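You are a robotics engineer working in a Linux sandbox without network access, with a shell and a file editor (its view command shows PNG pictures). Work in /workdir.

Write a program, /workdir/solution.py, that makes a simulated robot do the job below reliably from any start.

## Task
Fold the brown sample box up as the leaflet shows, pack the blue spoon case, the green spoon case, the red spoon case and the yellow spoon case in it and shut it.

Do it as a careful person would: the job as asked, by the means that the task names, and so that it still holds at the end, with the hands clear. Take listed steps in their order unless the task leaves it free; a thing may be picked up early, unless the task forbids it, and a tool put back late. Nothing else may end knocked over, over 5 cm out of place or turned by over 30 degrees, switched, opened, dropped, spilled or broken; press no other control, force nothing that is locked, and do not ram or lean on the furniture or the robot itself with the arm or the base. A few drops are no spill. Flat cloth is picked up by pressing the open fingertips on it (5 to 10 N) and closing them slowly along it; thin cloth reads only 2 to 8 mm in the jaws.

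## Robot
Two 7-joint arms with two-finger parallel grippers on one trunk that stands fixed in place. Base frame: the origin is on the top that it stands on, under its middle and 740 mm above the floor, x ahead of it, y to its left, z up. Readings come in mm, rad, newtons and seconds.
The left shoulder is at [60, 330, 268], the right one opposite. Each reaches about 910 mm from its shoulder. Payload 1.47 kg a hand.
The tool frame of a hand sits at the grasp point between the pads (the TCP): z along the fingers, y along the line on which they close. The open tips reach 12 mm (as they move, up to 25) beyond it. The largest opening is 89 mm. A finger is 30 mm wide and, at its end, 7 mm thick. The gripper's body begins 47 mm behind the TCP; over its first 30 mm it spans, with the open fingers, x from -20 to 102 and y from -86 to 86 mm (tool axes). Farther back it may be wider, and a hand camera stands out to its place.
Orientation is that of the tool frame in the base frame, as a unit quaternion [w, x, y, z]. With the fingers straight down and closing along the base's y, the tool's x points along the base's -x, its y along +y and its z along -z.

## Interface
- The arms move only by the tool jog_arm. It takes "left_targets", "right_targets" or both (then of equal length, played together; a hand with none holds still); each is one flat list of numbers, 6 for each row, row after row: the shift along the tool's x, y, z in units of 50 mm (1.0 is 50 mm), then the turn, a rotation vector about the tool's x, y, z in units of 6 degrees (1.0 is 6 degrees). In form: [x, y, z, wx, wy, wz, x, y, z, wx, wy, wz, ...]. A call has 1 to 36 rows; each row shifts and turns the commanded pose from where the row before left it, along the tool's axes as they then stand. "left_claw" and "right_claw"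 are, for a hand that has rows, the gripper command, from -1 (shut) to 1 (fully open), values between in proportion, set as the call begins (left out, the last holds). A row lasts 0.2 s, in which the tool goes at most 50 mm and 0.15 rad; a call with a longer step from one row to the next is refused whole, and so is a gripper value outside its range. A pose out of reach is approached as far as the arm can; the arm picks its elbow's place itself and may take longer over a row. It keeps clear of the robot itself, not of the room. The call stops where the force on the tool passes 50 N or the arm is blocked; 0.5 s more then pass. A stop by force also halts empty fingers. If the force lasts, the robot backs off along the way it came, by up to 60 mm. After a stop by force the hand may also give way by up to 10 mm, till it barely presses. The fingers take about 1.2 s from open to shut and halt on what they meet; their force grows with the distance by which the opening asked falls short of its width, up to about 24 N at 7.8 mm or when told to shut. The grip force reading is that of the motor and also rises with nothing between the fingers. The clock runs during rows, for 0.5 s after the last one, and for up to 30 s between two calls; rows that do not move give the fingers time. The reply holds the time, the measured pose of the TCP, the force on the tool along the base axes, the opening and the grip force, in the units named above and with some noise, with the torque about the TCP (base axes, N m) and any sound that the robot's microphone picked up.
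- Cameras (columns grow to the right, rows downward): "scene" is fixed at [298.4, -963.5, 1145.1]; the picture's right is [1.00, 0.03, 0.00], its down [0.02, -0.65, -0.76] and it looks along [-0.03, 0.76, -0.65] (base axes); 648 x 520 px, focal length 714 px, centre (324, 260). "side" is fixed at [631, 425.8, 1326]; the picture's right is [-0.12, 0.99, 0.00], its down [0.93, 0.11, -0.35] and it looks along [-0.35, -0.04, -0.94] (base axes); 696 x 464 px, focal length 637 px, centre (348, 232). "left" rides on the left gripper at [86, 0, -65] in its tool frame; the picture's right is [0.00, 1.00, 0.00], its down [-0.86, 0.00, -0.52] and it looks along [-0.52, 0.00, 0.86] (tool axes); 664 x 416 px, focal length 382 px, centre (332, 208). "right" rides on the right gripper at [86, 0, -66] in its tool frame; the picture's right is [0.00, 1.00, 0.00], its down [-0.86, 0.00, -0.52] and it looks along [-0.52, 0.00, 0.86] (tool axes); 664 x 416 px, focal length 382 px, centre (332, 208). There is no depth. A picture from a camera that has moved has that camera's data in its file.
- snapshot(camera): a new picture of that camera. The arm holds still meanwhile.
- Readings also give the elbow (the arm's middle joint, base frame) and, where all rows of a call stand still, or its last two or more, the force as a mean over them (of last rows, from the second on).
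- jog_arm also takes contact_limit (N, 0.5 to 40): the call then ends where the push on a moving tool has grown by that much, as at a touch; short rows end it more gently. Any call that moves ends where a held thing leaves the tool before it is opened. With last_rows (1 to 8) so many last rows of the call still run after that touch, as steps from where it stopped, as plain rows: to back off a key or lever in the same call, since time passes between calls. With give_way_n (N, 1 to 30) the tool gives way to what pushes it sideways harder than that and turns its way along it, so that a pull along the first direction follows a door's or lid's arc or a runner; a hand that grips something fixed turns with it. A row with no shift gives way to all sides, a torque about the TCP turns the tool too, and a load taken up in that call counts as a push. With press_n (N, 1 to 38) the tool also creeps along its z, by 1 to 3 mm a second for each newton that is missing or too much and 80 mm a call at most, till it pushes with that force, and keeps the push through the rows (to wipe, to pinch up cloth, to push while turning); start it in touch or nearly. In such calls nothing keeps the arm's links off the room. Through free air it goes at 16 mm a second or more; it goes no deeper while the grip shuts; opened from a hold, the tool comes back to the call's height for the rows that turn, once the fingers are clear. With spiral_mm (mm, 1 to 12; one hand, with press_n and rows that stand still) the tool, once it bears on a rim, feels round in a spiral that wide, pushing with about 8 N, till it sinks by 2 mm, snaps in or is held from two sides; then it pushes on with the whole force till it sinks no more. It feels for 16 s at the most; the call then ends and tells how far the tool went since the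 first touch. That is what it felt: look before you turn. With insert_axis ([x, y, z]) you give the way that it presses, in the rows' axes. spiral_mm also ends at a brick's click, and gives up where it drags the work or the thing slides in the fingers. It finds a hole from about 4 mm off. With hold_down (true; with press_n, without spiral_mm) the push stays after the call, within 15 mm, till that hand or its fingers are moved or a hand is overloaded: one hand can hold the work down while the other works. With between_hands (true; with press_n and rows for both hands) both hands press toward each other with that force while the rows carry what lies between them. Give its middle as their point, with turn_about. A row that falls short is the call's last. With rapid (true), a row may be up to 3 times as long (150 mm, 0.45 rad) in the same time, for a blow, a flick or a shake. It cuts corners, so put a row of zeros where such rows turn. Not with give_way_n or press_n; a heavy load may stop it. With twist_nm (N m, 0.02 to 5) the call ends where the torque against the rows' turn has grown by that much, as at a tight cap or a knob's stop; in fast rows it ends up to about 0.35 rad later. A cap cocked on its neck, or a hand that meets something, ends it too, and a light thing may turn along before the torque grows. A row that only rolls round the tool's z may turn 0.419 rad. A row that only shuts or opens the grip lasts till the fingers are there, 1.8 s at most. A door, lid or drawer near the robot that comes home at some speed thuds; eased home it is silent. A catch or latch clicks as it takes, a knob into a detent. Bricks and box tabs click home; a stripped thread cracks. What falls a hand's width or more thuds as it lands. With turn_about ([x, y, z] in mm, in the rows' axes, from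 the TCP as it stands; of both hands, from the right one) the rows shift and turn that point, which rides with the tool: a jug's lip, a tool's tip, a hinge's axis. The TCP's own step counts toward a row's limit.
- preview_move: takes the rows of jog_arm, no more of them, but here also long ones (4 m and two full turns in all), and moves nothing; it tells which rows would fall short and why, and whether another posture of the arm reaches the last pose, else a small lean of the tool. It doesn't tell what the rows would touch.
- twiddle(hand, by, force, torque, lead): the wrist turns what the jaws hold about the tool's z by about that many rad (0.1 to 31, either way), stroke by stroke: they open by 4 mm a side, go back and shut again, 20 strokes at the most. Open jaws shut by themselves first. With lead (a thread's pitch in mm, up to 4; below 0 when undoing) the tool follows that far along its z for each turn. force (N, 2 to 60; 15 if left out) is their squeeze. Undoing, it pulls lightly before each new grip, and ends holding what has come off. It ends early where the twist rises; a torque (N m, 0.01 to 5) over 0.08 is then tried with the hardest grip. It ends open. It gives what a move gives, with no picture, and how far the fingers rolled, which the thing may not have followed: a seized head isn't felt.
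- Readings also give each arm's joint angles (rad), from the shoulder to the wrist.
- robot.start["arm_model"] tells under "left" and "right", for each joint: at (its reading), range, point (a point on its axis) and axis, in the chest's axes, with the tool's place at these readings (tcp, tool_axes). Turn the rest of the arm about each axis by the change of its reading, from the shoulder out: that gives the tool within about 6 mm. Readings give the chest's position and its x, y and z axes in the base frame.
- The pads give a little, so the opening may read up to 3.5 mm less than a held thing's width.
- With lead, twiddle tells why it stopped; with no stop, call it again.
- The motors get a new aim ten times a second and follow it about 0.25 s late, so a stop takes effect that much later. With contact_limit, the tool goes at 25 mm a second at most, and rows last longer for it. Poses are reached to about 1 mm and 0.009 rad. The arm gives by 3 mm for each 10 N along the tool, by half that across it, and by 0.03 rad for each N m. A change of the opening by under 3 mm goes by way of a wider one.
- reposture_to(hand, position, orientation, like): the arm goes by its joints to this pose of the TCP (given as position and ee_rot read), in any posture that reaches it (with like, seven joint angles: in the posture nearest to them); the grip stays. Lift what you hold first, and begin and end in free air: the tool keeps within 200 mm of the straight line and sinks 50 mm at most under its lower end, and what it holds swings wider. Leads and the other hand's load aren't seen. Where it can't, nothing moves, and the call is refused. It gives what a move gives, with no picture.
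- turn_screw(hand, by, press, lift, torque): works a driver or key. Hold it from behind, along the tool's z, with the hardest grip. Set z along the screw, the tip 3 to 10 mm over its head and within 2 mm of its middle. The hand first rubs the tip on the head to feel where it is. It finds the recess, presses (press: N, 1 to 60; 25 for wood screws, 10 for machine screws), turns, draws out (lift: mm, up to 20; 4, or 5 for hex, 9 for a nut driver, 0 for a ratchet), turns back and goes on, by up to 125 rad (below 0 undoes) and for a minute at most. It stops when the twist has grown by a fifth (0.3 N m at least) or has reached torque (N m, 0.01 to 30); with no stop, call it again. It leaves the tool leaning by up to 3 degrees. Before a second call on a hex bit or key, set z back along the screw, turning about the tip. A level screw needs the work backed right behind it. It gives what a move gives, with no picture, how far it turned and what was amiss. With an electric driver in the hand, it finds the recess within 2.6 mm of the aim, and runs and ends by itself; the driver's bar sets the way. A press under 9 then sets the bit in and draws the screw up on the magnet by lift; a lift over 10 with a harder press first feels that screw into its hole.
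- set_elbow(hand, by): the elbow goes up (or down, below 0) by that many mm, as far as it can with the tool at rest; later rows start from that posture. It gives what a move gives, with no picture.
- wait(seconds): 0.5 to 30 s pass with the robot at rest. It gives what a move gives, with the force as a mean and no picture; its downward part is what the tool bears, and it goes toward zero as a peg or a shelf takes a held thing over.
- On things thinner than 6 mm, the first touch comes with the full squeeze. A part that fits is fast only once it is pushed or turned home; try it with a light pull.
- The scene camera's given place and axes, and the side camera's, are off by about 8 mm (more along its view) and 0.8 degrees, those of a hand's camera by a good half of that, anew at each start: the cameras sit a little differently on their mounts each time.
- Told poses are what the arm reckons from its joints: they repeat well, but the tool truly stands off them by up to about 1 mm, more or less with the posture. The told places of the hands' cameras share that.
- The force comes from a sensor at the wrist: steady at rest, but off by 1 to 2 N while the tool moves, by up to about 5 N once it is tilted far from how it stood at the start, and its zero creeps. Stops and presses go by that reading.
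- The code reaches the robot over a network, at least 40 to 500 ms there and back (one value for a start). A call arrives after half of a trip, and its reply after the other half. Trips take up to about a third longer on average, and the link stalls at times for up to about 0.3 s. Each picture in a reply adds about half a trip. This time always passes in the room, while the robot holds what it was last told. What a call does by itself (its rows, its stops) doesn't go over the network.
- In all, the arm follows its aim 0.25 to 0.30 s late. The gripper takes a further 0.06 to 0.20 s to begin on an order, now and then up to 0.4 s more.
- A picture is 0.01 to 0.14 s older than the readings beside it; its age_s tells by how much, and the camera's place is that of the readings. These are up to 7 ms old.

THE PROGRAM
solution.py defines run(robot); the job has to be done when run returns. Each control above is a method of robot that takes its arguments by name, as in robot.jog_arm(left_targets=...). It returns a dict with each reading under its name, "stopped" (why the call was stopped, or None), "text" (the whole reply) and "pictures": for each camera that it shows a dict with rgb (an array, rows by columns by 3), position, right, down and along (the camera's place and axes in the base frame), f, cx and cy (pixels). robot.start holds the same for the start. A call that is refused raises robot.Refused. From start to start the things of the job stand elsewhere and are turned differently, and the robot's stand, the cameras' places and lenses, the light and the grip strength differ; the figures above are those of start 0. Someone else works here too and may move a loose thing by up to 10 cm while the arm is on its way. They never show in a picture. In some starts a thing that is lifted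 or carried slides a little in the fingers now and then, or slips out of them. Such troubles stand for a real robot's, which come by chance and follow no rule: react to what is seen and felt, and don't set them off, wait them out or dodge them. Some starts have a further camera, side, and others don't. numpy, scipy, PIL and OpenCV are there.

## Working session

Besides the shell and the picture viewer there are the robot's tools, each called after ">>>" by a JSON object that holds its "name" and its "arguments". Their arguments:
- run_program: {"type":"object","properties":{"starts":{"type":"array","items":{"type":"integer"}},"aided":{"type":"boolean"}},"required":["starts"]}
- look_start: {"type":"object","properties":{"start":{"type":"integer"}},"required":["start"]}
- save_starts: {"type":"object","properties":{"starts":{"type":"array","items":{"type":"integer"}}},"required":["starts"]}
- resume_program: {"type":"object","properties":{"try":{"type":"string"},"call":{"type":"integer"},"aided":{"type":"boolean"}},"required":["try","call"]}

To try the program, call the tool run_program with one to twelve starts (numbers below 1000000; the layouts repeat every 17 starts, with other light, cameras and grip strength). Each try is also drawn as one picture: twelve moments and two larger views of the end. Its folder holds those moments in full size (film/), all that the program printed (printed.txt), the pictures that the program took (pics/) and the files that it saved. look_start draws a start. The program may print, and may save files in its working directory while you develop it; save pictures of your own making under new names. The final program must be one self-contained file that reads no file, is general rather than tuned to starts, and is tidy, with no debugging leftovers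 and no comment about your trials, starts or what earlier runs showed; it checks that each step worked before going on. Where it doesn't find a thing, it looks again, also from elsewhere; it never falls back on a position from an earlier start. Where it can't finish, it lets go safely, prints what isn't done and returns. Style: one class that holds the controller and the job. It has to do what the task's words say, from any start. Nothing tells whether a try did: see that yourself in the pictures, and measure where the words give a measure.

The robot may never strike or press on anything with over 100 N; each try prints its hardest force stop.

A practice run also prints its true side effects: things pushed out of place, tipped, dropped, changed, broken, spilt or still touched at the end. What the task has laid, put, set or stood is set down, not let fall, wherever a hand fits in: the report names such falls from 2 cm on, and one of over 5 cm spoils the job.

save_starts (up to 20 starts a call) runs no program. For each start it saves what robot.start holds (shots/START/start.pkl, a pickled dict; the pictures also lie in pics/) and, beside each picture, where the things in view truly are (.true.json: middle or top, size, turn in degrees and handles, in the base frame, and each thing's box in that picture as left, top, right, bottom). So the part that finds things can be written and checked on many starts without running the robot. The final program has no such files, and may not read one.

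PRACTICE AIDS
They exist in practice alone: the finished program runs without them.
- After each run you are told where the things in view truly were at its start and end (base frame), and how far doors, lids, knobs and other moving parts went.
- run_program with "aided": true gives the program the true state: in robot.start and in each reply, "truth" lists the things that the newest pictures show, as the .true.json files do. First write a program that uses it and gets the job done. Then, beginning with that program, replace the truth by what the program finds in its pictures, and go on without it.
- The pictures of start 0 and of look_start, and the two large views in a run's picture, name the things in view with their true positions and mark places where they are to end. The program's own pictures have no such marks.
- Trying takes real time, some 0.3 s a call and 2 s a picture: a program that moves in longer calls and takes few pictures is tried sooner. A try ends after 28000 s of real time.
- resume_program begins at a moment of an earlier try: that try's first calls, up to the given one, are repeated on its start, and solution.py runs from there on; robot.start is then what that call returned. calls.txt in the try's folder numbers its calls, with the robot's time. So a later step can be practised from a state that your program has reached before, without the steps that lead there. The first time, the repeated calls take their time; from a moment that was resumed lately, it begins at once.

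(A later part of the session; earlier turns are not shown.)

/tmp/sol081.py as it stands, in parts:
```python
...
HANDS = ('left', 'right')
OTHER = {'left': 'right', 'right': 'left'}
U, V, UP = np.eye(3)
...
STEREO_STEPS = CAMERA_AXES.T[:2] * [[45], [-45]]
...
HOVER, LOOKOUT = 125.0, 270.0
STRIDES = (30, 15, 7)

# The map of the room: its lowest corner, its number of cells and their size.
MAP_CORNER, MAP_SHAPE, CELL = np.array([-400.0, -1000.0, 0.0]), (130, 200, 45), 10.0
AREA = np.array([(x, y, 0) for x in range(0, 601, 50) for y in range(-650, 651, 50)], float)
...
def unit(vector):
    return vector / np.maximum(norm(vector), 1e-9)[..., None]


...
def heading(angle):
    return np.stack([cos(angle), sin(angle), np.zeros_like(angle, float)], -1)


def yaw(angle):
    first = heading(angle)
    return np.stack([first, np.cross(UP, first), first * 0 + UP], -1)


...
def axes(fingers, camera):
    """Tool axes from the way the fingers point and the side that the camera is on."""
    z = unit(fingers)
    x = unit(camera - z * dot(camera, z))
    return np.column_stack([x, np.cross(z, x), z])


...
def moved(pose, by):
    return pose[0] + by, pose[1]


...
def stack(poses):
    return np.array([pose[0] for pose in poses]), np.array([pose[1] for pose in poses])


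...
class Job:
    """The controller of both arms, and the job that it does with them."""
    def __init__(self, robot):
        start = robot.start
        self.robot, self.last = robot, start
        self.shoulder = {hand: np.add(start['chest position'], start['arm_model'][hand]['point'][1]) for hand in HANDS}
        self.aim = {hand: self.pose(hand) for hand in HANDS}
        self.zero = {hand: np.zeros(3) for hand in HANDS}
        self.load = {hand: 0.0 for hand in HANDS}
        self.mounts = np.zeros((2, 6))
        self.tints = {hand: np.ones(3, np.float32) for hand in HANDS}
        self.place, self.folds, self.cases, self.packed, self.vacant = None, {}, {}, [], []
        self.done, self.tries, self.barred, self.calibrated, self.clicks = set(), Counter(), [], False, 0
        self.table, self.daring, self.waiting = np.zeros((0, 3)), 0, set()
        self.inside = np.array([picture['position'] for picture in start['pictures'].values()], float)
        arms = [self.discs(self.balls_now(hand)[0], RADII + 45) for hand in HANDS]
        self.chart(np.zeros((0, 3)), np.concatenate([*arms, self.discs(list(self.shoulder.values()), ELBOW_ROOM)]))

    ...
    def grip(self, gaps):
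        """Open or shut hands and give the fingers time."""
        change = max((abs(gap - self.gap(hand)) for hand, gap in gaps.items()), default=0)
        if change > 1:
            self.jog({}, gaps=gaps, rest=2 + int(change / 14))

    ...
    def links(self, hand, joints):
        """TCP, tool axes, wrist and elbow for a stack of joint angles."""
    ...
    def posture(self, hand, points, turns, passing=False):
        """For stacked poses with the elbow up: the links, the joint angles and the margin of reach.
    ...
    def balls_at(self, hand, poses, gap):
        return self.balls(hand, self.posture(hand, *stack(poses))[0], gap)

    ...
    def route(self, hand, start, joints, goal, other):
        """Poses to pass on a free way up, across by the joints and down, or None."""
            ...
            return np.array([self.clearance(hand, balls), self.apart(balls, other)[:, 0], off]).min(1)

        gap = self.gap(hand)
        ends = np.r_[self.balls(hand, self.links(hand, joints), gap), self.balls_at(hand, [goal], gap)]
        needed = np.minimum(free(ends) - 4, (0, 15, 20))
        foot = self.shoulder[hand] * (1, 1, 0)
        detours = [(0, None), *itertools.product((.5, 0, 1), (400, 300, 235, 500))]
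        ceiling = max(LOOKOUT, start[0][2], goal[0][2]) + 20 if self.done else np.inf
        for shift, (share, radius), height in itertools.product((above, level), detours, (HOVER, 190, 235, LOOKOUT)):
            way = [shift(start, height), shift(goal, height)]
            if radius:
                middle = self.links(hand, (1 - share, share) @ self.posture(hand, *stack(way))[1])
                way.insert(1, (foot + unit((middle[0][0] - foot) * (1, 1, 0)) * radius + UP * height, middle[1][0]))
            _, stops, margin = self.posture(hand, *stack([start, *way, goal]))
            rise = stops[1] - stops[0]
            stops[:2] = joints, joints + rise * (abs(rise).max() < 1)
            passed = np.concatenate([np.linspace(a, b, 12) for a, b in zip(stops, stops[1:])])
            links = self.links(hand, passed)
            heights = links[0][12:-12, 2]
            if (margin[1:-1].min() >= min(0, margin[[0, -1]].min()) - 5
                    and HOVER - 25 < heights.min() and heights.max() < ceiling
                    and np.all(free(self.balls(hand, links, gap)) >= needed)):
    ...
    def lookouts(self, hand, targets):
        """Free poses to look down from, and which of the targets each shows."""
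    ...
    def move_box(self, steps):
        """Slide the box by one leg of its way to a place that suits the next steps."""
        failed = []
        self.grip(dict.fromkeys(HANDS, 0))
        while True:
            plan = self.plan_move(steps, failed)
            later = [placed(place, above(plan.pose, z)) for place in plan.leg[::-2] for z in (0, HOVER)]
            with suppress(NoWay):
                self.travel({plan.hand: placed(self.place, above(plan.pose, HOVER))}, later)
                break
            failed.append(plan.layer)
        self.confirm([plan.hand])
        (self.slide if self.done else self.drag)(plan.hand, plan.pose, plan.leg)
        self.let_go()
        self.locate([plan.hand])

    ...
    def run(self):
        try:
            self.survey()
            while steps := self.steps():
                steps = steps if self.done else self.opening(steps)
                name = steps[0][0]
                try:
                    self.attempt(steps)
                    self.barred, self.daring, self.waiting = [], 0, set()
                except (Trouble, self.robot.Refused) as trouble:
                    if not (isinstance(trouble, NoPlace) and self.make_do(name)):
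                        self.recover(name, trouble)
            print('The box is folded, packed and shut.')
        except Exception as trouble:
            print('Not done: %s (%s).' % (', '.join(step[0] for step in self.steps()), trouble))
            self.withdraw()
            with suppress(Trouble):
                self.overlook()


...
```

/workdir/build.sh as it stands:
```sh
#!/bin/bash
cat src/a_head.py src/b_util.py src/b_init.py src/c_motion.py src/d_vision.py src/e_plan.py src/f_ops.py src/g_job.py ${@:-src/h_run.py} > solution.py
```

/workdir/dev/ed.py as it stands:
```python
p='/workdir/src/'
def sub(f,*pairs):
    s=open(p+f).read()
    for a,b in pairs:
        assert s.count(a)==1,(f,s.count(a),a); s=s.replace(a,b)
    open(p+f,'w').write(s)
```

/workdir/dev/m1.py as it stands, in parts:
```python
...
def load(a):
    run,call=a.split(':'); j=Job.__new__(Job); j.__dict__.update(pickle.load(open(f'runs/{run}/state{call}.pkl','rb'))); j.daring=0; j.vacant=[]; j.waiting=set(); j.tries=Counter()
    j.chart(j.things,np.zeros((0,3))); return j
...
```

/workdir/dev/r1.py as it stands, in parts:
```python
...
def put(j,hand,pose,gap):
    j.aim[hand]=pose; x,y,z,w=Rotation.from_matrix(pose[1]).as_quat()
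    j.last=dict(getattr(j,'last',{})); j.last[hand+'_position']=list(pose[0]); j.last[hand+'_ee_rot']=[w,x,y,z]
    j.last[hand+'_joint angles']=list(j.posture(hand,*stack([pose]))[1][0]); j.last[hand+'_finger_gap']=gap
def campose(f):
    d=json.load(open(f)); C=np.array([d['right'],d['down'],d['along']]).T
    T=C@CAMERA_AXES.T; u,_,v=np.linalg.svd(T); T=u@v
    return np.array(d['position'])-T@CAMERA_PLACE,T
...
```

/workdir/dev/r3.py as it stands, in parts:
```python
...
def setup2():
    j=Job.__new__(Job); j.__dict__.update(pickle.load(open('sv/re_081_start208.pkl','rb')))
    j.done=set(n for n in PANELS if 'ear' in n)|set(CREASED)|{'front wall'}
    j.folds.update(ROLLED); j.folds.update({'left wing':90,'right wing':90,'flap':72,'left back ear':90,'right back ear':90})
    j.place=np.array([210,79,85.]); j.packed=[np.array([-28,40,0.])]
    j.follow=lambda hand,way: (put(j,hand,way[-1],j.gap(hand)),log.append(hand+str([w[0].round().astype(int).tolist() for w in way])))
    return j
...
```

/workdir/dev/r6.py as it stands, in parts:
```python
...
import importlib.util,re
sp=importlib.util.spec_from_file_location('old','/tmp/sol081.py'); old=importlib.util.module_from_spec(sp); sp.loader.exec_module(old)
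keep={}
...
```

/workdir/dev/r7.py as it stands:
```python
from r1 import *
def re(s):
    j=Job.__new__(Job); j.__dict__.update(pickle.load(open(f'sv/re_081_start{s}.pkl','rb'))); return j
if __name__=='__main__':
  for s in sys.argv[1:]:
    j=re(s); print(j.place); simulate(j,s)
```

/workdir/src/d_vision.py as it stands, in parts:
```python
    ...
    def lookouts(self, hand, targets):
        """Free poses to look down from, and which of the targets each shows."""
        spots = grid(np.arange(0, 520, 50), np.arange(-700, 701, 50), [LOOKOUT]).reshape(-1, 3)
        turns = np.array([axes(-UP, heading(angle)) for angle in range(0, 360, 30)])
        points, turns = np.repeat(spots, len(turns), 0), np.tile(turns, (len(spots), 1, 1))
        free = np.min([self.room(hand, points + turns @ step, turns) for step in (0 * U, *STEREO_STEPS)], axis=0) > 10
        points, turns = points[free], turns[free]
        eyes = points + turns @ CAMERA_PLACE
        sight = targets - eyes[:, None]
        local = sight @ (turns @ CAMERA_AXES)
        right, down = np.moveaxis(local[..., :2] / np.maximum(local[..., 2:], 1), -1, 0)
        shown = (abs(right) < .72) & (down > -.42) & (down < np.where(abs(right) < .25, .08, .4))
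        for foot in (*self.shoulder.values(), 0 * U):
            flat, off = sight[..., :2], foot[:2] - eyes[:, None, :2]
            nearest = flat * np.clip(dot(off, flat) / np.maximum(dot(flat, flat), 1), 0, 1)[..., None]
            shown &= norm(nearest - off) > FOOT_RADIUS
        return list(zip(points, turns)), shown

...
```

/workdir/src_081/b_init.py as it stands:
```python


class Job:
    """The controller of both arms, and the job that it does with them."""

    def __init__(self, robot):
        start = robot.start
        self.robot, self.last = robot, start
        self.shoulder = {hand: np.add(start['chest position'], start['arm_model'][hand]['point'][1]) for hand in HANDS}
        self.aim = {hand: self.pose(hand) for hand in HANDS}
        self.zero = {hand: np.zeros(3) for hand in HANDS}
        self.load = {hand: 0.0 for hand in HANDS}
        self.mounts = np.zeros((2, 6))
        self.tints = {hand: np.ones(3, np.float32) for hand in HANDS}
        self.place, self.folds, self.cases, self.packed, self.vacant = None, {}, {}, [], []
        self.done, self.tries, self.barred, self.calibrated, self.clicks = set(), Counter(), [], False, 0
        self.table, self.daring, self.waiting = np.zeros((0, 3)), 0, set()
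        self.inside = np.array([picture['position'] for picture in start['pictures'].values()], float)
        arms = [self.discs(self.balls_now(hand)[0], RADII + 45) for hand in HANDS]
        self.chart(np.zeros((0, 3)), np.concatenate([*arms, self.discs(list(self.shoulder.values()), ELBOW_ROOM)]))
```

```bash
cd /workdir && export OMP_NUM_THREADS=1 && python - <<'EOF'
exec(open('dev/ed.py').read())
sub('c_motion.py',("""        for shift, (share, radius), height in itertools.product((above, level), detours, (HOVER, 190, 235, LOOKOUT)):
""","""        for roll, shift, (share, radius), height in itertools.product(
                (0, 80, -80), (above, level), detours, (HOVER, 190, 235, LOOKOUT)):
"""),("""                middle = self.links(hand, (1 - share, share) @ self.posture(hand, *stack(way))[1])
                way.insert(1, (foot + unit((middle[0][0] - foot) * (1, 1, 0)) * radius + UP * height, middle[1][0]))
""","""                (point,), (turn,) = self.links(hand, (1 - share, share) @ self.posture(hand, *stack(way))[1])[:2]
                way.insert(1, (foot + unit((point - foot) * (1, 1, 0)) * radius + UP * height, yaw(roll) @ turn))
"""))
EOF
./build.sh; cat > dev/r10.py <<'EOF'
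from r7 import *
import importlib.util
sp=importlib.util.spec_from_file_location('old','/tmp/sol081.py'); old=importlib.util.module_from_spec(sp); sp.loader.exec_module(old)
new=Job.route
for s in sys.argv[1:]:
    j=re(s); rng=np.random.default_rng(0)
    for hand in HANDS:
        far=j.balls_at(OTHER[hand],[(j.shoulder[OTHER[hand]]*(1,1,0)+(200,np.sign(j.shoulder[OTHER[hand]][1])*200,250),axes(-UP,heading(0)))],0)
        put(j,hand,(j.shoulder[hand]+(250,0,0),axes(-UP,U)),0)
        L=j.lookouts(hand,AREA)[0]; near=[p for p in L if p[0][0]<120]; far_=[p for p in L if p[0][0]>=200]
        res=[]
        for k in range(25):
            a=near[rng.integers(len(near))]; b=far_[rng.integers(len(far_))]
            if k%2: a=moved(a,a[1]@STEREO_STEPS[1])
            q=j.posture(hand,*stack([a]))[1][0]
            o=bool(old.Job.route(j,hand,a,q,b,far)); res.append((o,o or bool(new(j,hand,a,q,b,far))))
        print(s,hand,len(L),len(near),np.sum(res,0),flush=True)
EOF
(timeout 100 python dev/r8.py | tail -12 > /tmp/a.log & timeout 100 python dev/r10.py 216 208 213 > /tmp/b.log 2>&1; wait); cat /tmp/a.log /tmp/b.log
```

```text
114_left [-35. 119. 247.] [ 2.  -0.9  0.   2.7  0.   1.4 -1.7] [28.9]
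    left 13.0 ok ['right[[201, 130, 272], [333, 54, 125], [333, 54, 125]]', 'left[[-35, 119, 247], [350, 254, 190], [366, 250, 190], [366, 250, 125]]'] [ 0.3 -0.4  0.   2.7 -0.   0.8  0.1]
    left 13.0 ok ['right[[201, 130, 272], [333, 54, 125], [333, 54, 125]]', 'left[[-35, 119, 247], [350, 254, 190], [366, 250, 190], [366, 250, 125]]'] [ 0.3 -0.4  0.   2.7 -0.   0.8  0.1]
164_left [-22. 119. 249.] [ 1.9 -0.9  0.   2.7 -0.   1.4 -0.1] [29.2]
    left 13.0 NOWAY [] [ 0.3 -0.4  0.   2.7 -0.   0.8  0.1]
    left 13.0 NOWAY [] [ 0.3 -0.4  0.   2.7 -0.   0.8  0.1]
171_left [-21. 119. 248.] [ 1.9 -0.9  0.   2.7 -0.   1.4 -0.2] [28.3]
    left 13.0 NOWAY [] [ 0.3 -0.4  0.   2.7 -0.   0.8  0.1]
    left 13.0 NOWAY [] [ 0.3 -0.4  0.   2.7 -0.   0.8  0.1]
363_left [-21. 119. 271.] [ 1.9 -0.9  0.   2.6 -0.   1.4 -0.1] [28.6]
    left 13.0 NOWAY [] [ 0.3 -0.4  0.   2.7 -0.   0.8  0.1]
    left 13.0 NOWAY [] [ 0.3 -0.4  0.   2.7 -0.   0.8  0.1]
216 left 570 34 [19 23]
216 right 554 7 [25 25]
208 left 905 95 [21 24]
208 right 816 7 [25 25]
213 left 574 7 [25 25]
213 right 985 149 [25 25]
```

```bash
cd /workdir && export OMP_NUM_THREADS=1 && python - <<'EOF'
exec(open('dev/ed.py').read())
sub('d_vision.py',("""[LOOKOUT]).reshape(-1, 3)
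""","""[LOOKOUT]).reshape(-1, 3)
        spots = spots[(spots[:, 0] > 75) | (abs(spots[:, 1]) > 175)]  # beside the pole the camera gets hooked behind it
"""))
EOF
./build.sh; sed -i 's/range(25)/range(60)/' dev/r10.py
(timeout 100 python dev/r10.py 216 212 200 > /tmp/a.log 2>&1 & timeout 100 python dev/r10.py 206 208 213 > /tmp/b.log 2>&1; wait); cat /tmp/a.log /tmp/b.log; 
python - <<'EOF'
import sys; sys.path.insert(0,'dev')
from r1 import *
import glob,os
for s in (200,201,202,203,204,205,206,207,208,212,213,216):
    fs=sorted(glob.glob(f'runs/081_start{s}/pics/*.json'),key=lambda f:int(os.path.basename(f).split('_')[0]))
    fs=[f for f in fs if not os.path.basename(f).startswith('000')][:36:3]
    print(s,[tuple(int(x) for x in campose(f)[0][:2].round(-1)) for f in fs])
EOF
```

```text
216 left 560 24 [57 60]
216 right 554 7 [60 60]
212 left 636 21 [53 57]
212 right 816 135 [60 60]
200 left 839 73 [60 60]
200 right 810 7 [60 60]
206 left 323 7 [60 60]
206 right 933 24 [60 60]
208 left 884 74 [60 60]
208 right 816 7 [60 60]
213 left 574 7 [60 60]
213 right 968 132 [60 60]
200 [(250, 50), (400, -350), (300, 250), (450, -300), (350, 150), (50, 550), (300, 100), (350, 200), (350, 200), (300, 50), (350, 150), (350, 200)]
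201 [(450, -50), (450, -550), (150, 550), (350, -50), (400, -300), (150, 550), (450, -400), (50, 650), (250, 100), (400, 400), (250, 100), (150, 100)]
202 [(250, -50), (350, 200), (400, 300), (400, -200), (400, 600), (350, -100), (350, 200), (250, 0), (250, 0), (370, 270), (370, 270), (360, 210)]
203 [(500, 0), (450, -600), (150, 600), (450, -50), (400, -400), (200, 50), (450, -350), (400, 250), (100, 100), (250, -50), (250, 200), (300, 200)]
204 [(500, 50), (250, 650), (450, -600), (350, -100), (350, -200), (350, 550), (400, -300), (300, 100), (450, 200), (100, 100), (300, 0), (250, 200)]
205 [(500, -100), (350, 200), (400, -200), (100, 650), (350, -200), (350, -100), (400, 150), (400, -300), (100, 150), (400, 300), (200, 100), (200, 150)]
206 [(250, -50), (350, -400), (350, 200), (350, -150), (300, -300), (250, 350), (300, 100), (350, -150), (350, -200), (400, -400), (300, -200), (210, -170)]
207 [(250, 50), (400, 400), (400, -300), (350, -100), (400, -250), (400, 250), (400, -350), (450, 300), (300, 50), (300, 100), (300, -50), (300, 100)]
208 [(250, 50), (400, -350), (300, 250), (450, -300), (350, 150), (50, 550), (300, 100), (350, 200), (300, 100), (300, 150), (350, 50), (300, 100)]
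212 [(250, 0), (250, 300), (300, 150), (200, -550), (250, 200), (300, -100), (250, -100), (300, -100), (250, -100), (200, -200), (350, -110), (280, -120)]
213 [(250, -100), (300, 250), (150, -650), (300, 100), (300, 150), (250, 300), (350, -200), (250, -100), (250, -100), (250, -100), (250, -100), (350, -350)]
216 [(250, 0), (400, 350), (350, -200), (450, 300), (350, -200), (350, -100), (400, -250), (450, 450), (0, 100), (250, 0), (300, 200), (320, 120)]
```

```bash
cd /workdir && for d in runs/079_* runs/080_* runs/081_*; do n=${d##*start}; echo "$d m$((n%17)) $(tail -1 $d/calls.txt) | $(grep -h '^END' $d/log.txt 2>/dev/null | tail -1) | $(tail -1 $d/printed.txt | cut -c1-90) | $(stat -c %y $d/printed.txt | cut -c12-19)"; done
```

```text
runs/079_start51 m0 607 1225.7 s snapshot | END t 1225 real 1847 mem 325 | The box is folded, packed and shut. | 06:19:16
runs/079_start52 m1 607 1080.1 s snapshot | END t 1080 real 1679 mem 349 | The box is folded, packed and shut. | 06:17:08
runs/079_start53 m2 661 1105.6 s snapshot | END t 1106 real 1771 mem 372 | The box is folded, packed and shut. | 06:18:32
runs/079_start54 m3 657 1079.9 s snapshot | END t 1080 real 1746 mem 361 | The box is folded, packed and shut. | 06:17:03
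runs/079_start55 m4 649 1169.5 s snapshot | END t 1169 real 1848 mem 289 | The box is folded, packed and shut. | 06:18:47
runs/079_start59 m8 697 1149.0 s snapshot | END t 1149 real 1855 mem 340 | The box is folded, packed and shut. | 06:19:25
runs/079_start60 m9 740 1208.7 s snapshot | END t 1209 real 1864 mem 383 | The box is folded, packed and shut. | 06:20:18
runs/079_start62 m11 581 1030.8 s snapshot | END t 1031 real 1640 mem 320 | The box is folded, packed and shut. | 06:16:31
runs/079_start63 m12 819 1714.1 s snapshot | END t 1714 real 2469 mem 412 | The box is folded, packed and shut. | 06:29:07
runs/079_start64 m13 668 1146.5 s snapshot | END t 1146 real 1825 mem 351 | The box is folded, packed and shut. | 06:19:00
runs/079_start66 m15 625 1179.3 s jog_arm | END t 1179 real 1799 mem 543 |  | 06:18:26
runs/079_start68 m0 616 1165.4 s snapshot | END t 1165 real 1822 mem 267 | The box is folded, packed and shut. | 06:18:21
runs/080_start100 m15 689 1178.0 s snapshot | END t 1178 real 2012 mem 453 | The box is folded, packed and shut. | 07:15:31
runs/080_start69 m1 602 1155.4 s snapshot | END t 1155 real 1881 mem 361 | The box is folded, packed and shut. | 07:13:17
runs/080_start70 m2 650 1097.2 s snapshot | END t 1097 real 1903 mem 364 | The box is folded, packed and shut. | 07:12:31
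runs/080_start71 m3 623 1172.2 s snapshot | END t 1172 real 1945 mem 376 | The box is folded, packed and shut. | 07:14:22
runs/080_start72 m4 680 1219.1 s snapshot | END t 1219 real 2012 mem 327 | The box is folded, packed and shut. | 07:14:52
runs/080_start73 m5 612 1156.8 s snapshot | END t 1156 real 1922 mem 348 | The box is folded, packed and shut. | 07:13:18
runs/080_start74 m6 587 1009.4 s snapshot | END t 1009 real 1785 mem 352 | The box is folded, packed and shut. | 07:10:35
runs/080_start76 m8 656 1148.4 s snapshot | END t 1148 real 1955 mem 328 | The box is folded, packed and shut. | 07:13:54
runs/080_start77 m9 635 1304.7 s snapshot | END t 1304 real 2071 mem 397 | The box is folded, packed and shut. | 07:16:28
runs/080_start80 m12 725 1363.1 s snapshot | END t 1363 real 2304 mem 526 | The box is folded, packed and shut. | 07:19:14
runs/080_start83 m15 153 239.8 s jog_arm | END t 240 real 488 mem 375 | Not done: right side, left side, left front ear, left back ear, right front ear, right bac | 06:48:55
runs/080_start97 m12 685 1359.0 s snapshot | END t 1359 real 2191 mem 470 | The box is folded, packed and shut. | 07:17:47
runs/081_start200 m13 689 1313.3 s snapshot |  | The box is folded, packed and shut. | 08:11:46
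runs/081_start201 m14 663 1222.2 s snapshot |  | The box is folded, packed and shut. | 08:08:42
runs/081_start202 m15 692 1451.8 s snapshot |  | The box is folded, packed and shut. | 08:12:50
runs/081_start203 m16 609 1122.0 s snapshot |  | The box is folded, packed and shut. | 08:06:24
runs/081_start204 m0 612 1068.9 s snapshot |  | The box is folded, packed and shut. | 08:05:12
runs/081_start205 m1 608 1091.7 s snapshot |  | The box is folded, packed and shut. | 08:06:04
runs/081_start206 m2 635 1053.8 s snapshot |  | The box is folded, packed and shut. | 08:05:44
runs/081_start207 m3 625 1143.9 s snapshot |  | The box is folded, packed and shut. | 08:07:52
runs/081_start208 m4 877 1574.5 s jog_arm |  | Not done: red, yellow, green, back wall, lid (there is no free way for the arms). | 08:17:22
runs/081_start212 m8 663 1125.8 s snapshot |  | The box is folded, packed and shut. | 08:06:53
runs/081_start213 m9 655 1194.4 s snapshot |  | The box is folded, packed and shut. | 08:09:41
runs/081_start216 m12 4329 7243.9 s snapshot |  | The box is folded, packed and shut. | 10:15:53
```

```bash
cd /workdir && export OMP_NUM_THREADS=1 && python - <<'EOF'
exec(open('dev/ed.py').read())
sub('a_head.py',("""STRIDES = (30, 15, 7)
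""","""STRIDES = (30, 15, 7)
PATIENCE = 1200.0  # seconds for which the box may be moved about without a step getting done
"""))
sub('b_init.py',("""        self.table, self.daring, self.waiting = np.zeros((0, 3)), 0, set()
""","""        self.table, self.daring, self.waiting, self.progress = np.zeros((0, 3)), 0, set(), start['time_s']
"""))
sub('f_ops.py',("""        failed = []
        self.grip(dict.fromkeys(HANDS, 0))
""","""        if self.last['time_s'] > self.progress + PATIENCE:
            raise TimeoutError('moving the box leads nowhere')
        failed = []
        self.grip(dict.fromkeys(HANDS, 0))
"""))
sub('g_job.py',("""                    self.barred, self.daring, self.waiting = [], 0, set()
""","""                    self.barred, self.daring, self.waiting, self.progress = [], 0, set(), self.last['time_s']
"""))
EOF
./build.sh; diff /tmp/sol081.py solution.py; awk 'length>120' solution.py; grep -n "time_s" dev/w.py | head -3; grep -n "self.last = \|self.last, \|, self.last" solution.py
python - <<'EOF'
import pickle,glob,solution
s=pickle.load(open(sorted(glob.glob('shots/*/start.pkl'))[0],'rb')); print(s['time_s'])
class R: start=s
j=solution.Job(R()); print(j.progress,[len(j.lookouts(h,solution.AREA)[0]) for h in solution.HANDS])
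EOF
sed -i "s#re_081_start208.pkl#re_081_start208.pkl#" dev/r3.py; timeout 60 python dev/r3.py | cut -c1-70
```

```text
43a44
> PATIENCE = 1200.0  # seconds for which the box may be moved about without a step getting done
312c313
<         self.table, self.daring, self.waiting = np.zeros((0, 3)), 0, set()
---
>         self.table, self.daring, self.waiting, self.progress = np.zeros((0, 3)), 0, set(), start['time_s']
512c513,514
<         for shift, (share, radius), height in itertools.product((above, level), detours, (HOVER, 190, 235, LOOKOUT)):
---
>         for roll, shift, (share, radius), height in itertools.product(
>                 (0, 80, -80), (above, level), detours, (HOVER, 190, 235, LOOKOUT)):
515,516c517,518
<                 middle = self.links(hand, (1 - share, share) @ self.posture(hand, *stack(way))[1])
<                 way.insert(1, (foot + unit((middle[0][0] - foot) * (1, 1, 0)) * radius + UP * height, middle[1][0]))
---
>                 (point,), (turn,) = self.links(hand, (1 - share, share) @ self.posture(hand, *stack(way))[1])[:2]
>                 way.insert(1, (foot + unit((point - foot) * (1, 1, 0)) * radius + UP * height, yaw(roll) @ turn))
850,852d851
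<         matched = np.int32(x - shifts[y, x])
<         keep = (matched > 6) & (other_hidden[y, np.maximum(matched, 0)] == 0)
<         y, x = y[keep], x[keep]
854,855c853,858
<         points = eye + rays * (first.f * norm(other_eye - eye) / shifts[y, x])[:, None]
<         return points[(points[:, 2] > -12) & (norm(points - eye) < 700)]
---
>         base = first.f * norm(other_eye - eye)
>         points = eye + rays * (base / shifts[y, x])[:, None]
>         # An edge on the table that the second picture hides would find a false match, so that spot must show too.
>         matched = np.int32(x - [shifts[y, x], base * np.maximum(-rays[:, 2], 0) / eye[2]])
>         shown = np.all((matched > 6) & (other_hidden[y, np.maximum(matched, 0)] == 0), axis=0)
>         return points[shown & (points[:, 2] > -12) & (norm(points - eye) < 700)]
945a949
>         spots = spots[(spots[:, 0] > 75) | (abs(spots[:, 1]) > 175)]  # beside the pole the camera gets hooked behind it
1270a1275,1276
>         if self.last['time_s'] > self.progress + PATIENCE:
>             raise TimeoutError('moving the box leads nowhere')
1820c1826
<                     self.barred, self.daring, self.waiting = [], 0, set()
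---
>                     self.barred, self.daring, self.waiting, self.progress = [], 0, set(), self.last['time_s']
27:                s.t=o['time_s']; pl=j.place if j.place is not None and 'survey' not in st else np.zeros(3); out=[]
304:        self.robot, self.last = robot, start
347:            self.last = self.robot.jog_arm(**targets, **extra)
349:            eased = re.search(r'row (\d+).*left the tool', self.last['stopped'] or '')
543:                self.last = self.robot.reposture_to(hand=hand, position=pose[0].tolist(), orientation=[w, x, y, z],
1648:        self.last = self.robot.wait(seconds=5)
1826:                    self.barred, self.daring, self.waiting, self.progress = [], 0, set(), self.last['time_s']
0.0
0.0 [689, 436]
blue [253. 323.  90.] [('right', np.int64(15)), ('right', np.int64(15)
   right [-28. -40.   0.] m33 ok 0.1s [[1.26, 2.76], [1.21, -1.55]] ['
   right [23. 40.  0.] m40 ok 0.0s [[1.26, 2.76], [1.2, 1.08]] ['right
   right [-28. -40.   0.] m40 ok 0.0s [[1.26, -0.39], [1.21, 1.59]] ['
   right [23. 40.  0.] m40 ok 0.1s [[1.26, -0.39], [1.2, -2.06]] ['rig
   left [-28. -40.   0.] m23 ok 1.1s [[-0.49, 0.85], [1.18, -1.41]] ['
   left [23. 40.  0.] m40 ok 0.1s [[-0.49, 0.85], [0.82, 0.53]] ['righ
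   left [-28. -40.   0.] m40 ok 0.6s [[-0.49, -2.29], [1.18, 1.73]] ['
   left [23. 40.  0.] m16 ok 0.1s [[-0.49, -2.29], [0.82, -2.61]] ['ri
green [258. 420.  84.] [('left', np.int64(15)), ('left', np.int64(15))
   left [-28. -40.   0.] m33 ok 0.6s [[-0.63, 0.72], [1.09, -1.85]] ['
   left [23. 40.  0.] m40 ok 0.1s [[-0.63, 0.72], [0.94, 0.71]] ['righ
   left [-28. -40.   0.] m40 ok 0.6s [[-0.63, -2.43], [1.09, 1.3]] ['r
   left [23. 40.  0.] m35 ok 0.1s [[-0.63, -2.43], [0.94, -2.43]] ['ri
   right [-28. -40.   0.] m23 ok 0.2s [[1.26, 2.71], [1.32, -1.2]] ['r
   right [23. 40.  0.] m40 ok 0.0s [[1.26, 2.71], [1.1, 0.88]] ['right
   right [-28. -40.   0.] m40 ok 0.0s [[1.26, -0.43], [1.32, 1.95]] ['
   right [23. 40.  0.] m40 ok 0.1s [[1.26, -0.43], [1.1, -2.26]] ['rig
red [180. 327.  81.] []
yellow [185. 425.  90.] [('left', np.int64(28))]
   left [-28. -40.   0.] m23 ok 1.1s [[-1.03, 0.42], [1.18, -1.41]] ['
   left [23. 40.  0.] m40 ok 0.1s [[-1.03, 0.42], [0.82, 0.53]] ['righ
```

```bash
cd /workdir && mkdir -p src_082 && cp src/*.py solution.py src_082/ && md5sum solution.py
```

```text
237e862f623104eaef809d81c9643dc3  solution.py
```

>>> {"name": "run_program", "arguments": {"starts": [222,223,224,225,226,227,228,229,230,231,232,233], "aided": false}}

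```text
start 222: the program ran to its end; ended at 1093 s after 613 calls; force stops 0; side effects: none; picture: runs/082_start222/film.png
truly, at the start (base frame, mm): brown sample box middle [200.0, 258.0, 2.0], turned 99.0 degrees; blue spoon case middle [324.0, 514.0, 14.0], turned 88.0 degrees; brown sample box inside top [198.0, 258.0, 3.0], turned 99.0 degrees; green spoon case middle [334.0, 611.0, 14.0], turned 83.0 degrees; red spoon case middle [251.0, 521.0, 14.0], turned 81.0 degrees; yellow spoon case middle [260.0, 618.0, 14.0], turned 87.0 degrees; blue t-shirt middle [19.0, 751.0, 22.0], its own corners (two of the hem, then the upper outer ends) [[-140.0, 860.0, 40.0], [130.0, 851.0, 34.0], [176.0, 728.0, 20.0], [-119.0, 705.0, 36.0]], the middle of its top edge [54.0, 626.0, 44.0], 23% lying open; laundry basket middle [15.0, 750.0, 25.0], turned 90.0 degrees; brown sample box left front ear middle [310.0, 160.0, 2.0], turned to -0.0 degrees (shut 90.0, open 0.0); brown sample box left side middle [219.0, 145.0, 2.0], turned to 0.0 degrees (shut 90.0, open 0.0); brown sample box inner wall middle [342.0, 282.0, 2.0], turned to 0.0 degrees (shut 90.0, open 0.0); brown sample box wall top middle [316.0, 277.0, 2.0], turned to -0.0 degrees (shut 90.0, open 0.0); brown sample box front wall middle [289.0, 273.0, 2.0], turned to -0.0 degrees (shut 90.0, open 0.0); steel tray middle [292.0, 566.0, 6.0], turned 85.0 degrees
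truly, at the end (base frame, mm): brown sample box middle [310.0, 32.0, 2.0], turned -178.0 degrees; blue spoon case middle [272.0, -2.0, 13.0], turned 2.0 degrees; brown sample box inside top [310.0, 30.0, 3.0], turned -178.0 degrees; green spoon case middle [347.0, 1.0, 13.0], turned 2.0 degrees; red spoon case middle [350.0, 56.0, 13.0], turned 2.0 degrees; yellow spoon case middle [267.0, 53.0, 13.0], turned 2.0 degrees; brown sample box wall top middle [307.0, 95.0, 49.0], turned to 87.7 degrees (shut 90.0, open 0.0); brown sample box front wall middle [307.0, 99.0, 25.0], turned to 89.4 degrees (shut 90.0, open 0.0); brown sample box lid flap middle [307.0, 87.0, 28.0], turned to 86.3 degrees (shut 90.0, open 0.0); brown sample box inner wall middle [307.0, 92.0, 26.0], turned to 91.4 degrees (shut 90.0, open 0.0); brown sample box right front ear middle [245.0, 93.0, 25.0], turned to 89.6 degrees (shut 90.0, open 0.0); brown sample box left front ear middle [370.0, 98.0, 25.0], turned to 89.6 degrees (shut 90.0, open 0.0); brown sample box lid middle [310.0, 25.0, 48.0], turned to 93.3 degrees (shut 90.0, open 0.0); brown sample box right lid wing middle [223.0, 24.0, 30.0], turned to 90.1 degrees (shut 90.0, open 0.0); brown sample box left lid wing middle [397.0, 31.0, 30.0], turned to 90.8 degrees (shut 90.0, open 0.0); brown sample box right side middle [218.0, 28.0, 25.0], turned to 89.3 degrees (shut 90.0, open 0.0)
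truly, parts that move: brown sample box left front ear turns from 90 (shut) to 0 (open) degrees: -0 at the start, -49.3 to 151 on the way, 89.6 at the end; brown sample box left side turns from 90 (shut) to 0 (open) degrees: 0 at the start, 0 to 153.4 on the way, 89.1 at the end; brown sample box inner wall turns from 90 (shut) to 0 (open) degrees: 0 at the start, -5.5 to 108.5 on the way, 91.4 at the end; brown sample box wall top turns from 90 (shut) to 0 (open) degrees: -0 at the start, -0 to 98.1 on the way, 87.7 at the end; brown sample box front wall turns from 90 (shut) to 0 (open) degrees: -0 at the start, -0.1 to 90.7 on the way, 89.4 at the end; brown sample box left back ear turns from 90 (shut) to 0 (open) degrees: 0 at the start, -49.3 to 152.3 on the way, 89.4 at the end; brown sample box left lid wing turns from 90 (shut) to 0 (open) degrees: 0 at the start, 0 to 165.5 on the way, 90.8 at the end; brown sample box back wall turns from 90 (shut) to 0 (open) degrees: -0 at the start, -0.4 to 90.6 on the way, 87.3 at the end
The box is folded, packed and shut.

start 223: the program ran to its end; ended at 1108 s after 617 calls; force stops 0; side effects: none; picture: runs/082_start223/film.png
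truly, at the start (base frame, mm): brown sample box middle [252.0, -396.0, 2.0], turned -25.0 degrees; blue spoon case middle [480.0, -476.0, 14.0], turned -114.0 degrees; brown sample box inside top [252.0, -395.0, 3.0], turned -25.0 degrees; green spoon case middle [435.0, -563.0, 14.0], turned -119.0 degrees; red spoon case middle [546.0, -510.0, 14.0], turned -121.0 degrees; yellow spoon case middle [501.0, -597.0, 14.0], turned -115.0 degrees; box leaflet middle [589.0, -83.0, 133.0], turned -46.0 degrees; brown sample box inner wall middle [191.0, -527.0, 2.0], turned to -0.0 degrees (shut 90.0, open 0.0); brown sample box wall top middle [203.0, -503.0, 2.0], turned to -0.0 degrees (shut 90.0, open 0.0); brown sample box right front ear middle [317.0, -529.0, 2.0], turned to -0.0 degrees (shut 90.0, open 0.0); brown sample box lid flap middle [359.0, -164.0, 2.0], turned to 0.0 degrees (shut 90.0, open 0.0); brown sample box front wall middle [214.0, -478.0, 2.0], turned to -0.0 degrees (shut 90.0, open 0.0); brown sample box lid middle [325.0, -237.0, 2.0], turned to -0.0 degrees (shut 90.0, open 0.0); brown sample box left lid wing middle [232.0, -191.0, 2.0], turned to 0.0 degrees (shut 90.0, open 0.0); brown sample box left front ear middle [109.0, -432.0, 2.0], turned to -0.0 degrees (shut 90.0, open 0.0); brown sample box right lid wing middle [421.0, -279.0, 2.0], turned to 0.0 degrees (shut 90.0, open 0.0)
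truly, at the end (base frame, mm): brown sample box middle [301.0, -181.0, 2.0], turned -123.0 degrees; brown sample box inside top [303.0, -182.0, 3.0], turned -123.0 degrees; green spoon case middle [258.0, -200.0, 13.0], turned -122.0 degrees; yellow spoon case middle [301.0, -134.0, 13.0], turned -122.0 degrees; brown sample box wall top middle [248.0, -146.0, 49.0], turned to 87.6 degrees (shut 90.0, open 0.0); brown sample box lid middle [307.0, -185.0, 49.0], turned to 92.2 degrees (shut 90.0, open 0.0); brown sample box back wall middle [358.0, -217.0, 25.0], turned to 87.3 degrees (shut 90.0, open 0.0); brown sample box lid flap middle [255.0, -151.0, 31.0], turned to 87.3 degrees (shut 90.0, open 0.0); brown sample box front wall middle [245.0, -145.0, 25.0], turned to 89.4 degrees (shut 90.0, open 0.0); brown sample box inner wall middle [251.0, -148.0, 26.0], turned to 91.6 degrees (shut 90.0, open 0.0); brown sample box left back ear middle [390.0, -160.0, 25.0], turned to 89.4 degrees (shut 90.0, open 0.0); brown sample box right back ear middle [319.0, -270.0, 25.0], turned to 89.4 degrees (shut 90.0, open 0.0); brown sample box left front ear middle [282.0, -94.0, 26.0], turned to 89.6 degrees (shut 90.0, open 0.0); brown sample box right front ear middle [214.0, -199.0, 26.0], turned to 89.6 degrees (shut 90.0, open 0.0); brown sample box left lid wing middle [352.0, -110.0, 32.0], turned to 89.5 degrees (shut 90.0, open 0.0); brown sample box right lid wing middle [258.0, -256.0, 32.0], turned to 90.5 degrees (shut 90.0, open 0.0)
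truly, parts that move: brown sample box inner wall turns from 90 (shut) to 0 (open) degrees: -0 at the start, -4 to 109.1 on the way, 91.6 at the end; brown sample box wall top turns from 90 (shut) to 0 (open) degrees: -0 at the start, -0 to 97.8 on the way, 87.6 at the end; brown sample box right front ear turns from 90 (shut) to 0 (open) degrees: -0 at the start, -45.5 to 151.3 on the way, 89.6 at the end; brown sample box lid flap turns from 90 (shut) to 0 (open) degrees: 0 at the start, 0 to 142.4 on the way, 87.3 at the end; brown sample box front wall turns from 90 (shut) to 0 (open) degrees: -0 at the start, -0.1 to 90.7 on the way, 89.4 at the end; brown sample box lid turns from 90 (shut) to 0 (open) degrees: -0 at the start, -0.3 to 92.2 on the way, 92.2 at the end; brown sample box left lid wing turns from 90 (shut) to 0 (open) degrees: 0 at the start, 0 to 163.1 on the way, 89.5 at the end; brown sample box left front ear turns from 90 (shut) to 0 (open) degrees: -0 at the start, -30 to 148.9 on the way, 89.6 at the end
The box is folded, packed and shut.

start 224: the program ran to its end; ended at 1076 s after 638 calls; force stops 0; side effects: none; picture: runs/082_start224/film.png
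truly, at the start (base frame, mm): brown sample box middle [166.0, -41.0, 2.0], turned 117.0 degrees; blue spoon case middle [252.0, 225.0, 14.0], turned 89.0 degrees; brown sample box inside top [164.0, -42.0, 3.0], turned 117.0 degrees; green spoon case middle [259.0, 323.0, 14.0], turned 84.0 degrees; red spoon case middle [178.0, 231.0, 14.0], turned 82.0 degrees; yellow spoon case middle [185.0, 329.0, 14.0], turned 88.0 degrees; brown sample box inner wall middle [293.0, 25.0, 2.0], turned to 0.0 degrees (shut 90.0, open 0.0); brown sample box left front ear middle [301.0, -101.0, 2.0], turned to -0.0 degrees (shut 90.0, open 0.0); brown sample box wall top middle [270.0, 13.0, 2.0], turned to -0.0 degrees (shut 90.0, open 0.0); brown sample box front wall middle [246.0, 1.0, 2.0], turned to -0.0 degrees (shut 90.0, open 0.0); steel tray middle [219.0, 277.0, 6.0], turned 86.0 degrees; brown sample box left side middle [219.0, -143.0, 2.0], turned to 0.0 degrees (shut 90.0, open 0.0); brown sample box right front ear middle [195.0, 104.0, 2.0], turned to -0.0 degrees (shut 90.0, open 0.0)
truly, at the end (base frame, mm): brown sample box middle [316.0, -342.0, 2.0], turned -11.0 degrees; blue spoon case middle [361.0, -318.0, 13.0], turned -12.0 degrees; brown sample box inside top [316.0, -341.0, 3.0], turned -11.0 degrees; green spoon case middle [343.0, -372.0, 13.0], turned -12.0 degrees; red spoon case middle [286.0, -301.0, 13.0], turned 169.0 degrees; yellow spoon case middle [270.0, -357.0, 13.0], turned 169.0 degrees; brown sample box wall top middle [304.0, -405.0, 49.0], turned to 88.2 degrees (shut 90.0, open 0.0); brown sample box lid middle [318.0, -335.0, 49.0], turned to 92.5 degrees (shut 90.0, open 0.0); brown sample box back wall middle [329.0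, -276.0, 25.0], turned to 87.3 degrees (shut 90.0, open 0.0); brown sample box lid flap middle [305.0, -397.0, 30.0], turned to 87.1 degrees (shut 90.0, open 0.0); brown sample box front wall middle [303.0, -408.0, 25.0], turned to 89.4 degrees (shut 90.0, open 0.0); brown sample box inner wall middle [305.0, -401.0, 26.0], turned to 90.9 degrees (shut 90.0, open 0.0); brown sample box left back ear middle [264.0, -267.0, 25.0], turned to 89.4 degrees (shut 90.0, open 0.0); brown sample box right back ear middle [393.0, -293.0, 25.0], turned to 89.4 degrees (shut 90.0, open 0.0); brown sample box left front ear middle [242.0, -392.0, 25.0], turned to 89.6 degrees (shut 90.0, open 0.0); brown sample box right front ear middle [365.0, -417.0, 25.0], turned to 89.6 degrees (shut 90.0, open 0.0)
truly, parts that move: brown sample box inner wall turns from 90 (shut) to 0 (open) degrees: 0 at the start, -5.7 to 108.1 on the way, 90.9 at the end; brown sample box left front ear turns from 90 (shut) to 0 (open) degrees: -0 at the start, -56.7 to 150.7 on the way, 89.6 at the end; brown sample box wall top turns from 90 (shut) to 0 (open) degrees: -0 at the start, -0 to 98.7 on the way, 88.2 at the end; brown sample box front wall turns from 90 (shut) to 0 (open) degrees: -0 at the start, -0 to 90.6 on the way, 89.4 at the end; brown sample box left side turns from 90 (shut) to 0 (open) degrees: 0 at the start, 0 to 155.6 on the way, 89.1 at the end; brown sample box right front ear turns from 90 (shut) to 0 (open) degrees: -0 at the start, -69.3 to 153 on the way, 89.6 at the end; brown sample box right side turns from 90 (shut) to 0 (open) degrees: 0 at the start, 0 to 159.3 on the way, 89.1 at the end; brown sample box left back ear turns from 90 (shut) to 0 (open) degrees: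 0 at the start, -56.7 to 153.8 on the way, 89.4 at the end
Trying the green again: the green case is not in the fingers.
The box is folded, packed and shut.

start 225: the program ran to its end; ended at 1235 s after 698 calls; force stops 0; side effects: none; picture: runs/082_start225/film.png
truly, at the start (base frame, mm): brown sample box middle [153.0, 76.0, 2.0], turned 109.0 degrees; blue spoon case middle [251.0, 322.0, 14.0], turned 89.0 degrees; brown sample box inside top [152.0, 76.0, 3.0], turned 109.0 degrees; green spoon case middle [257.0, 419.0, 14.0], turned 84.0 degrees; red spoon case middle [177.0, 326.0, 14.0], turned 82.0 degrees; yellow spoon case middle [183.0, 424.0, 14.0], turned 88.0 degrees; blue t-shirt middle [-31.0, 651.0, 22.0], its own corners (two of the hem, then the upper outer ends) [[-190.0, 760.0, 40.0], [80.0, 751.0, 34.0], [126.0, 628.0, 20.0], [-169.0, 605.0, 36.0]], the middle of its top edge [4.0, 526.0, 44.0], 23% lying open; laundry basket middle [-35.0, 650.0, 25.0], turned 90.0 degrees; brown sample box left front ear middle [278.0, -2.0, 2.0], turned to -0.0 degrees (shut 90.0, open 0.0); brown sample box inner wall middle [289.0, 123.0, 2.0], turned to 0.0 degrees (shut 90.0, open 0.0); brown sample box wall top middle [264.0, 115.0, 2.0], turned to -0.0 degrees (shut 90.0, open 0.0); brown sample box front wall middle [239.0, 106.0, 2.0], turned to -0.0 degrees (shut 90.0, open 0.0); brown sample box left side middle [191.0, -32.0, 2.0], turned to 0.0 degrees (shut 90.0, open 0.0); steel tray middle [217.0, 373.0, 6.0], turned 86.0 degrees; brown sample box right front ear middle [203.0, 215.0, 2.0], turned to -0.0 degrees (shut 90.0, open 0.0); brown sample box left back ear middle [106.0, -62.0, 2.0], turned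 to 0.0 degrees (shut 90.0, open 0.0)
truly, at the end (base frame, mm): brown sample box middle [269.0, -285.0, 2.0], turned 178.0 degrees; blue spoon case middle [228.0, -315.0, 13.0], turned -3.0 degrees; brown sample box inside top [269.0, -286.0, 3.0], turned 178.0 degrees; green spoon case middle [230.0, -259.0, 13.0], turned -2.0 degrees; red spoon case middle [310.0, -321.0, 13.0], turned -179.0 degrees; yellow spoon case middle [308.0, -263.0, 13.0], turned 178.0 degrees; brown sample box wall top middle [271.0, -221.0, 49.0], turned to 86.6 degrees (shut 90.0, open 0.0); brown sample box lid middle [269.0, -292.0, 48.0], turned to 93.0 degrees (shut 90.0, open 0.0); brown sample box back wall middle [266.0, -352.0, 25.0], turned to 87.3 degrees (shut 90.0, open 0.0); brown sample box lid flap middle [271.0, -229.0, 29.0], turned to 86.6 degrees (shut 90.0, open 0.0); brown sample box front wall middle [272.0, -218.0, 25.0], turned to 89.4 degrees (shut 90.0, open 0.0); brown sample box inner wall middle [271.0, -225.0, 26.0], turned to 92.5 degrees (shut 90.0, open 0.0); brown sample box right back ear middle [201.0, -345.0, 25.0], turned to 89.5 degrees (shut 90.0, open 0.0); brown sample box left back ear middle [332.0, -350.0, 25.0], turned to 89.5 degrees (shut 90.0, open 0.0); brown sample box right front ear middle [209.0, -219.0, 25.0], turned to 89.6 degrees (shut 90.0, open 0.0); brown sample box left front ear middle [334.0, -224.0, 25.0], turned to 89.6 degrees (shut 90.0, open 0.0)
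truly, parts that move: brown sample box left front ear turns from 90 (shut) to 0 (open) degrees: -0 at the start, -73.7 to 150.2 on the way, 89.6 at the end; brown sample box inner wall turns from 90 (shut) to 0 (open) degrees: 0 at the start, -5.9 to 108.5 on the way, 92.5 at the end; brown sample box wall top turns from 90 (shut) to 0 (open) degrees: -0 at the start, -0 to 97.6 on the way, 86.6 at the end; brown sample box front wall turns from 90 (shut) to 0 (open) degrees: -0 at the start, -0.1 to 89.9 on the way, 89.4 at the end; brown sample box left side turns from 90 (shut) to 0 (open) degrees: 0 at the start, 0 to 160.2 on the way, 89.2 at the end; brown sample box right front ear turns from 90 (shut) to 0 (open) degrees: -0 at the start, -55.7 to 153 on the way, 89.6 at the end; brown sample box left back ear turns from 90 (shut) to 0 (open) degrees: 0 at the start, -73.7 to 151.7 on the way, 89.5 at the end; brown sample box back wall turns from 90 (shut) to 0 (open) degrees: -0 at the start, -0.5 to 90.6 on the way, 87.3 at the end
Trying the red again: the red case is not in the fingers.
The box is folded, packed and shut.

start 226: the program ran to its end; ended at 1208 s after 649 calls; force stops 0; side effects: none; picture: runs/082_start226/film.png
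truly, at the start (base frame, mm): brown sample box middle [216.0, -38.0, 2.0], turned 118.0 degrees; blue spoon case middle [265.0, 235.0, 14.0], turned 98.0 degrees; brown sample box inside top [215.0, -39.0, 3.0], turned 118.0 degrees; green spoon case middle [256.0, 333.0, 14.0], turned 93.0 degrees; red spoon case middle [191.0, 228.0, 14.0], turned 91.0 degrees; yellow spoon case middle [182.0, 326.0, 14.0], turned 97.0 degrees; brown sample box inner wall middle [344.0, 29.0, 2.0], turned to 0.0 degrees (shut 90.0, open 0.0); brown sample box wall top middle [320.0, 16.0, 2.0], turned to -0.0 degrees (shut 90.0, open 0.0); brown sample box front wall middle [296.0, 4.0, 2.0], turned to -0.0 degrees (shut 90.0, open 0.0); brown sample box left front ear middle [351.0, -97.0, 2.0], turned to -0.0 degrees (shut 90.0, open 0.0); brown sample box right front ear middle [245.0, 107.0, 2.0], turned to -0.0 degrees (shut 90.0, open 0.0); steel tray middle [223.0, 280.0, 6.0], turned 95.0 degrees; brown sample box left side middle [270.0, -140.0, 2.0], turned to 0.0 degrees (shut 90.0, open 0.0); brown sample box right side middle [163.0, 64.0, 2.0], turned to 0.0 degrees (shut 90.0, open 0.0); brown sample box back wall middle [136.0, -80.0, 2.0], turned to -0.0 degrees (shut 90.0, open 0.0)
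truly, at the end (base frame, mm): brown sample box middle [241.0, -189.0, 2.0], turned 10.0 degrees; blue spoon case middle [275.0, -155.0, 13.0], turned 10.0 degrees; brown sample box inside top [241.0, -187.0, 3.0], turned 10.0 degrees; green spoon case middle [195.0, -220.0, 13.0], turned 10.0 degrees; red spoon case middle [196.0, -161.0, 13.0], turned -169.0 degrees; yellow spoon case middle [182.0, 326.0, 14.0], turned 97.0 degrees; brown sample box wall top middle [252.0, -251.0, 49.0], turned to 88.2 degrees (shut 90.0, open 0.0); brown sample box inner wall middle [251.0, -248.0, 26.0], turned to 91.0 degrees (shut 90.0, open 0.0); brown sample box left front ear middle [190.0, -262.0, 25.0], turned to 89.6 degrees (shut 90.0, open 0.0); brown sample box front wall middle [253.0, -255.0, 25.0], turned to 89.4 degrees (shut 90.0, open 0.0); brown sample box left side middle [150.0, -205.0, 25.0], turned to 89.1 degrees (shut 90.0, open 0.0); brown sample box left back ear middle [165.0, -135.0, 25.0], turned to 82.4 degrees (shut 90.0, open 0.0); brown sample box right front ear middle [314.0, -240.0, 26.0], turned to 89.6 degrees (shut 90.0, open 0.0); brown sample box right side middle [331.0, -173.0, 25.0], turned to 89.1 degrees (shut 90.0, open 0.0); brown sample box right back ear middle [294.0, -114.0, 25.0], turned to 86.9 degrees (shut 90.0, open 0.0); brown sample box back wall middle [225.0, -100.0, 2.0], turned to -0.1 degrees (shut 90.0, open 0.0)
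truly, parts that move: brown sample box inner wall turns from 90 (shut) to 0 (open) degrees: 0 at the start, -5.8 to 108.4 on the way, 91 at the end; brown sample box wall top turns from 90 (shut) to 0 (open) degrees: -0 at the start, -0 to 98.4 on the way, 88.2 at the end; brown sample box front wall turns from 90 (shut) to 0 (open) degrees: -0 at the start, -0 to 90.8 on the way, 89.4 at the end; brown sample box left front ear turns from 90 (shut) to 0 (open) degrees: -0 at the start, -71.7 to 149.3 on the way, 89.6 at the end; brown sample box right front ear turns from 90 (shut) to 0 (open) degrees: -0 at the start, -71.8 to 153 on the way, 89.6 at the end; brown sample box left side turns from 90 (shut) to 0 (open) degrees: 0 at the start, 0 to 159.7 on the way, 89.1 at the end; brown sample box right side turns from 90 (shut) to 0 (open) degrees: 0 at the start, 0 to 159.7 on the way, 89.1 at the end; brown sample box back wall turns from 90 (shut) to 0 (open) degrees: -0 at the start, -0.3 to 0.9 on the way, -0.1 at the end
Trying the green again: something is in the way of the case.
Trying the green again: the green case has moved.
Trying the green again: the green case has moved.
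Trying the yellow again: the yellow case cannot be reached.
Trying the yellow again: the yellow case cannot be reached.
Trying the yellow again: the yellow case cannot be reached.
Trying the green again: the left arm was refused its way: it found no way there; nothing moved.
Trying the green again: the green case has moved.
Trying the green again: the green case has moved.
Trying the yellow again: the yellow case cannot be reached.
Trying the yellow again: the yellow case cannot be reached.
Trying the yellow again: the yellow case cannot be reached.
Trying the green again: the green case has moved.
Trying the yellow again: the yellow case cannot be reached.
Trying the yellow again: the yellow case cannot be reached.
Not done: yellow, back wall, lid (the yellow case cannot be reached).

start 227: the program ran to its end; ended at 1091 s after 577 calls; force stops 0; side effects: none; picture: runs/082_start227/film.png
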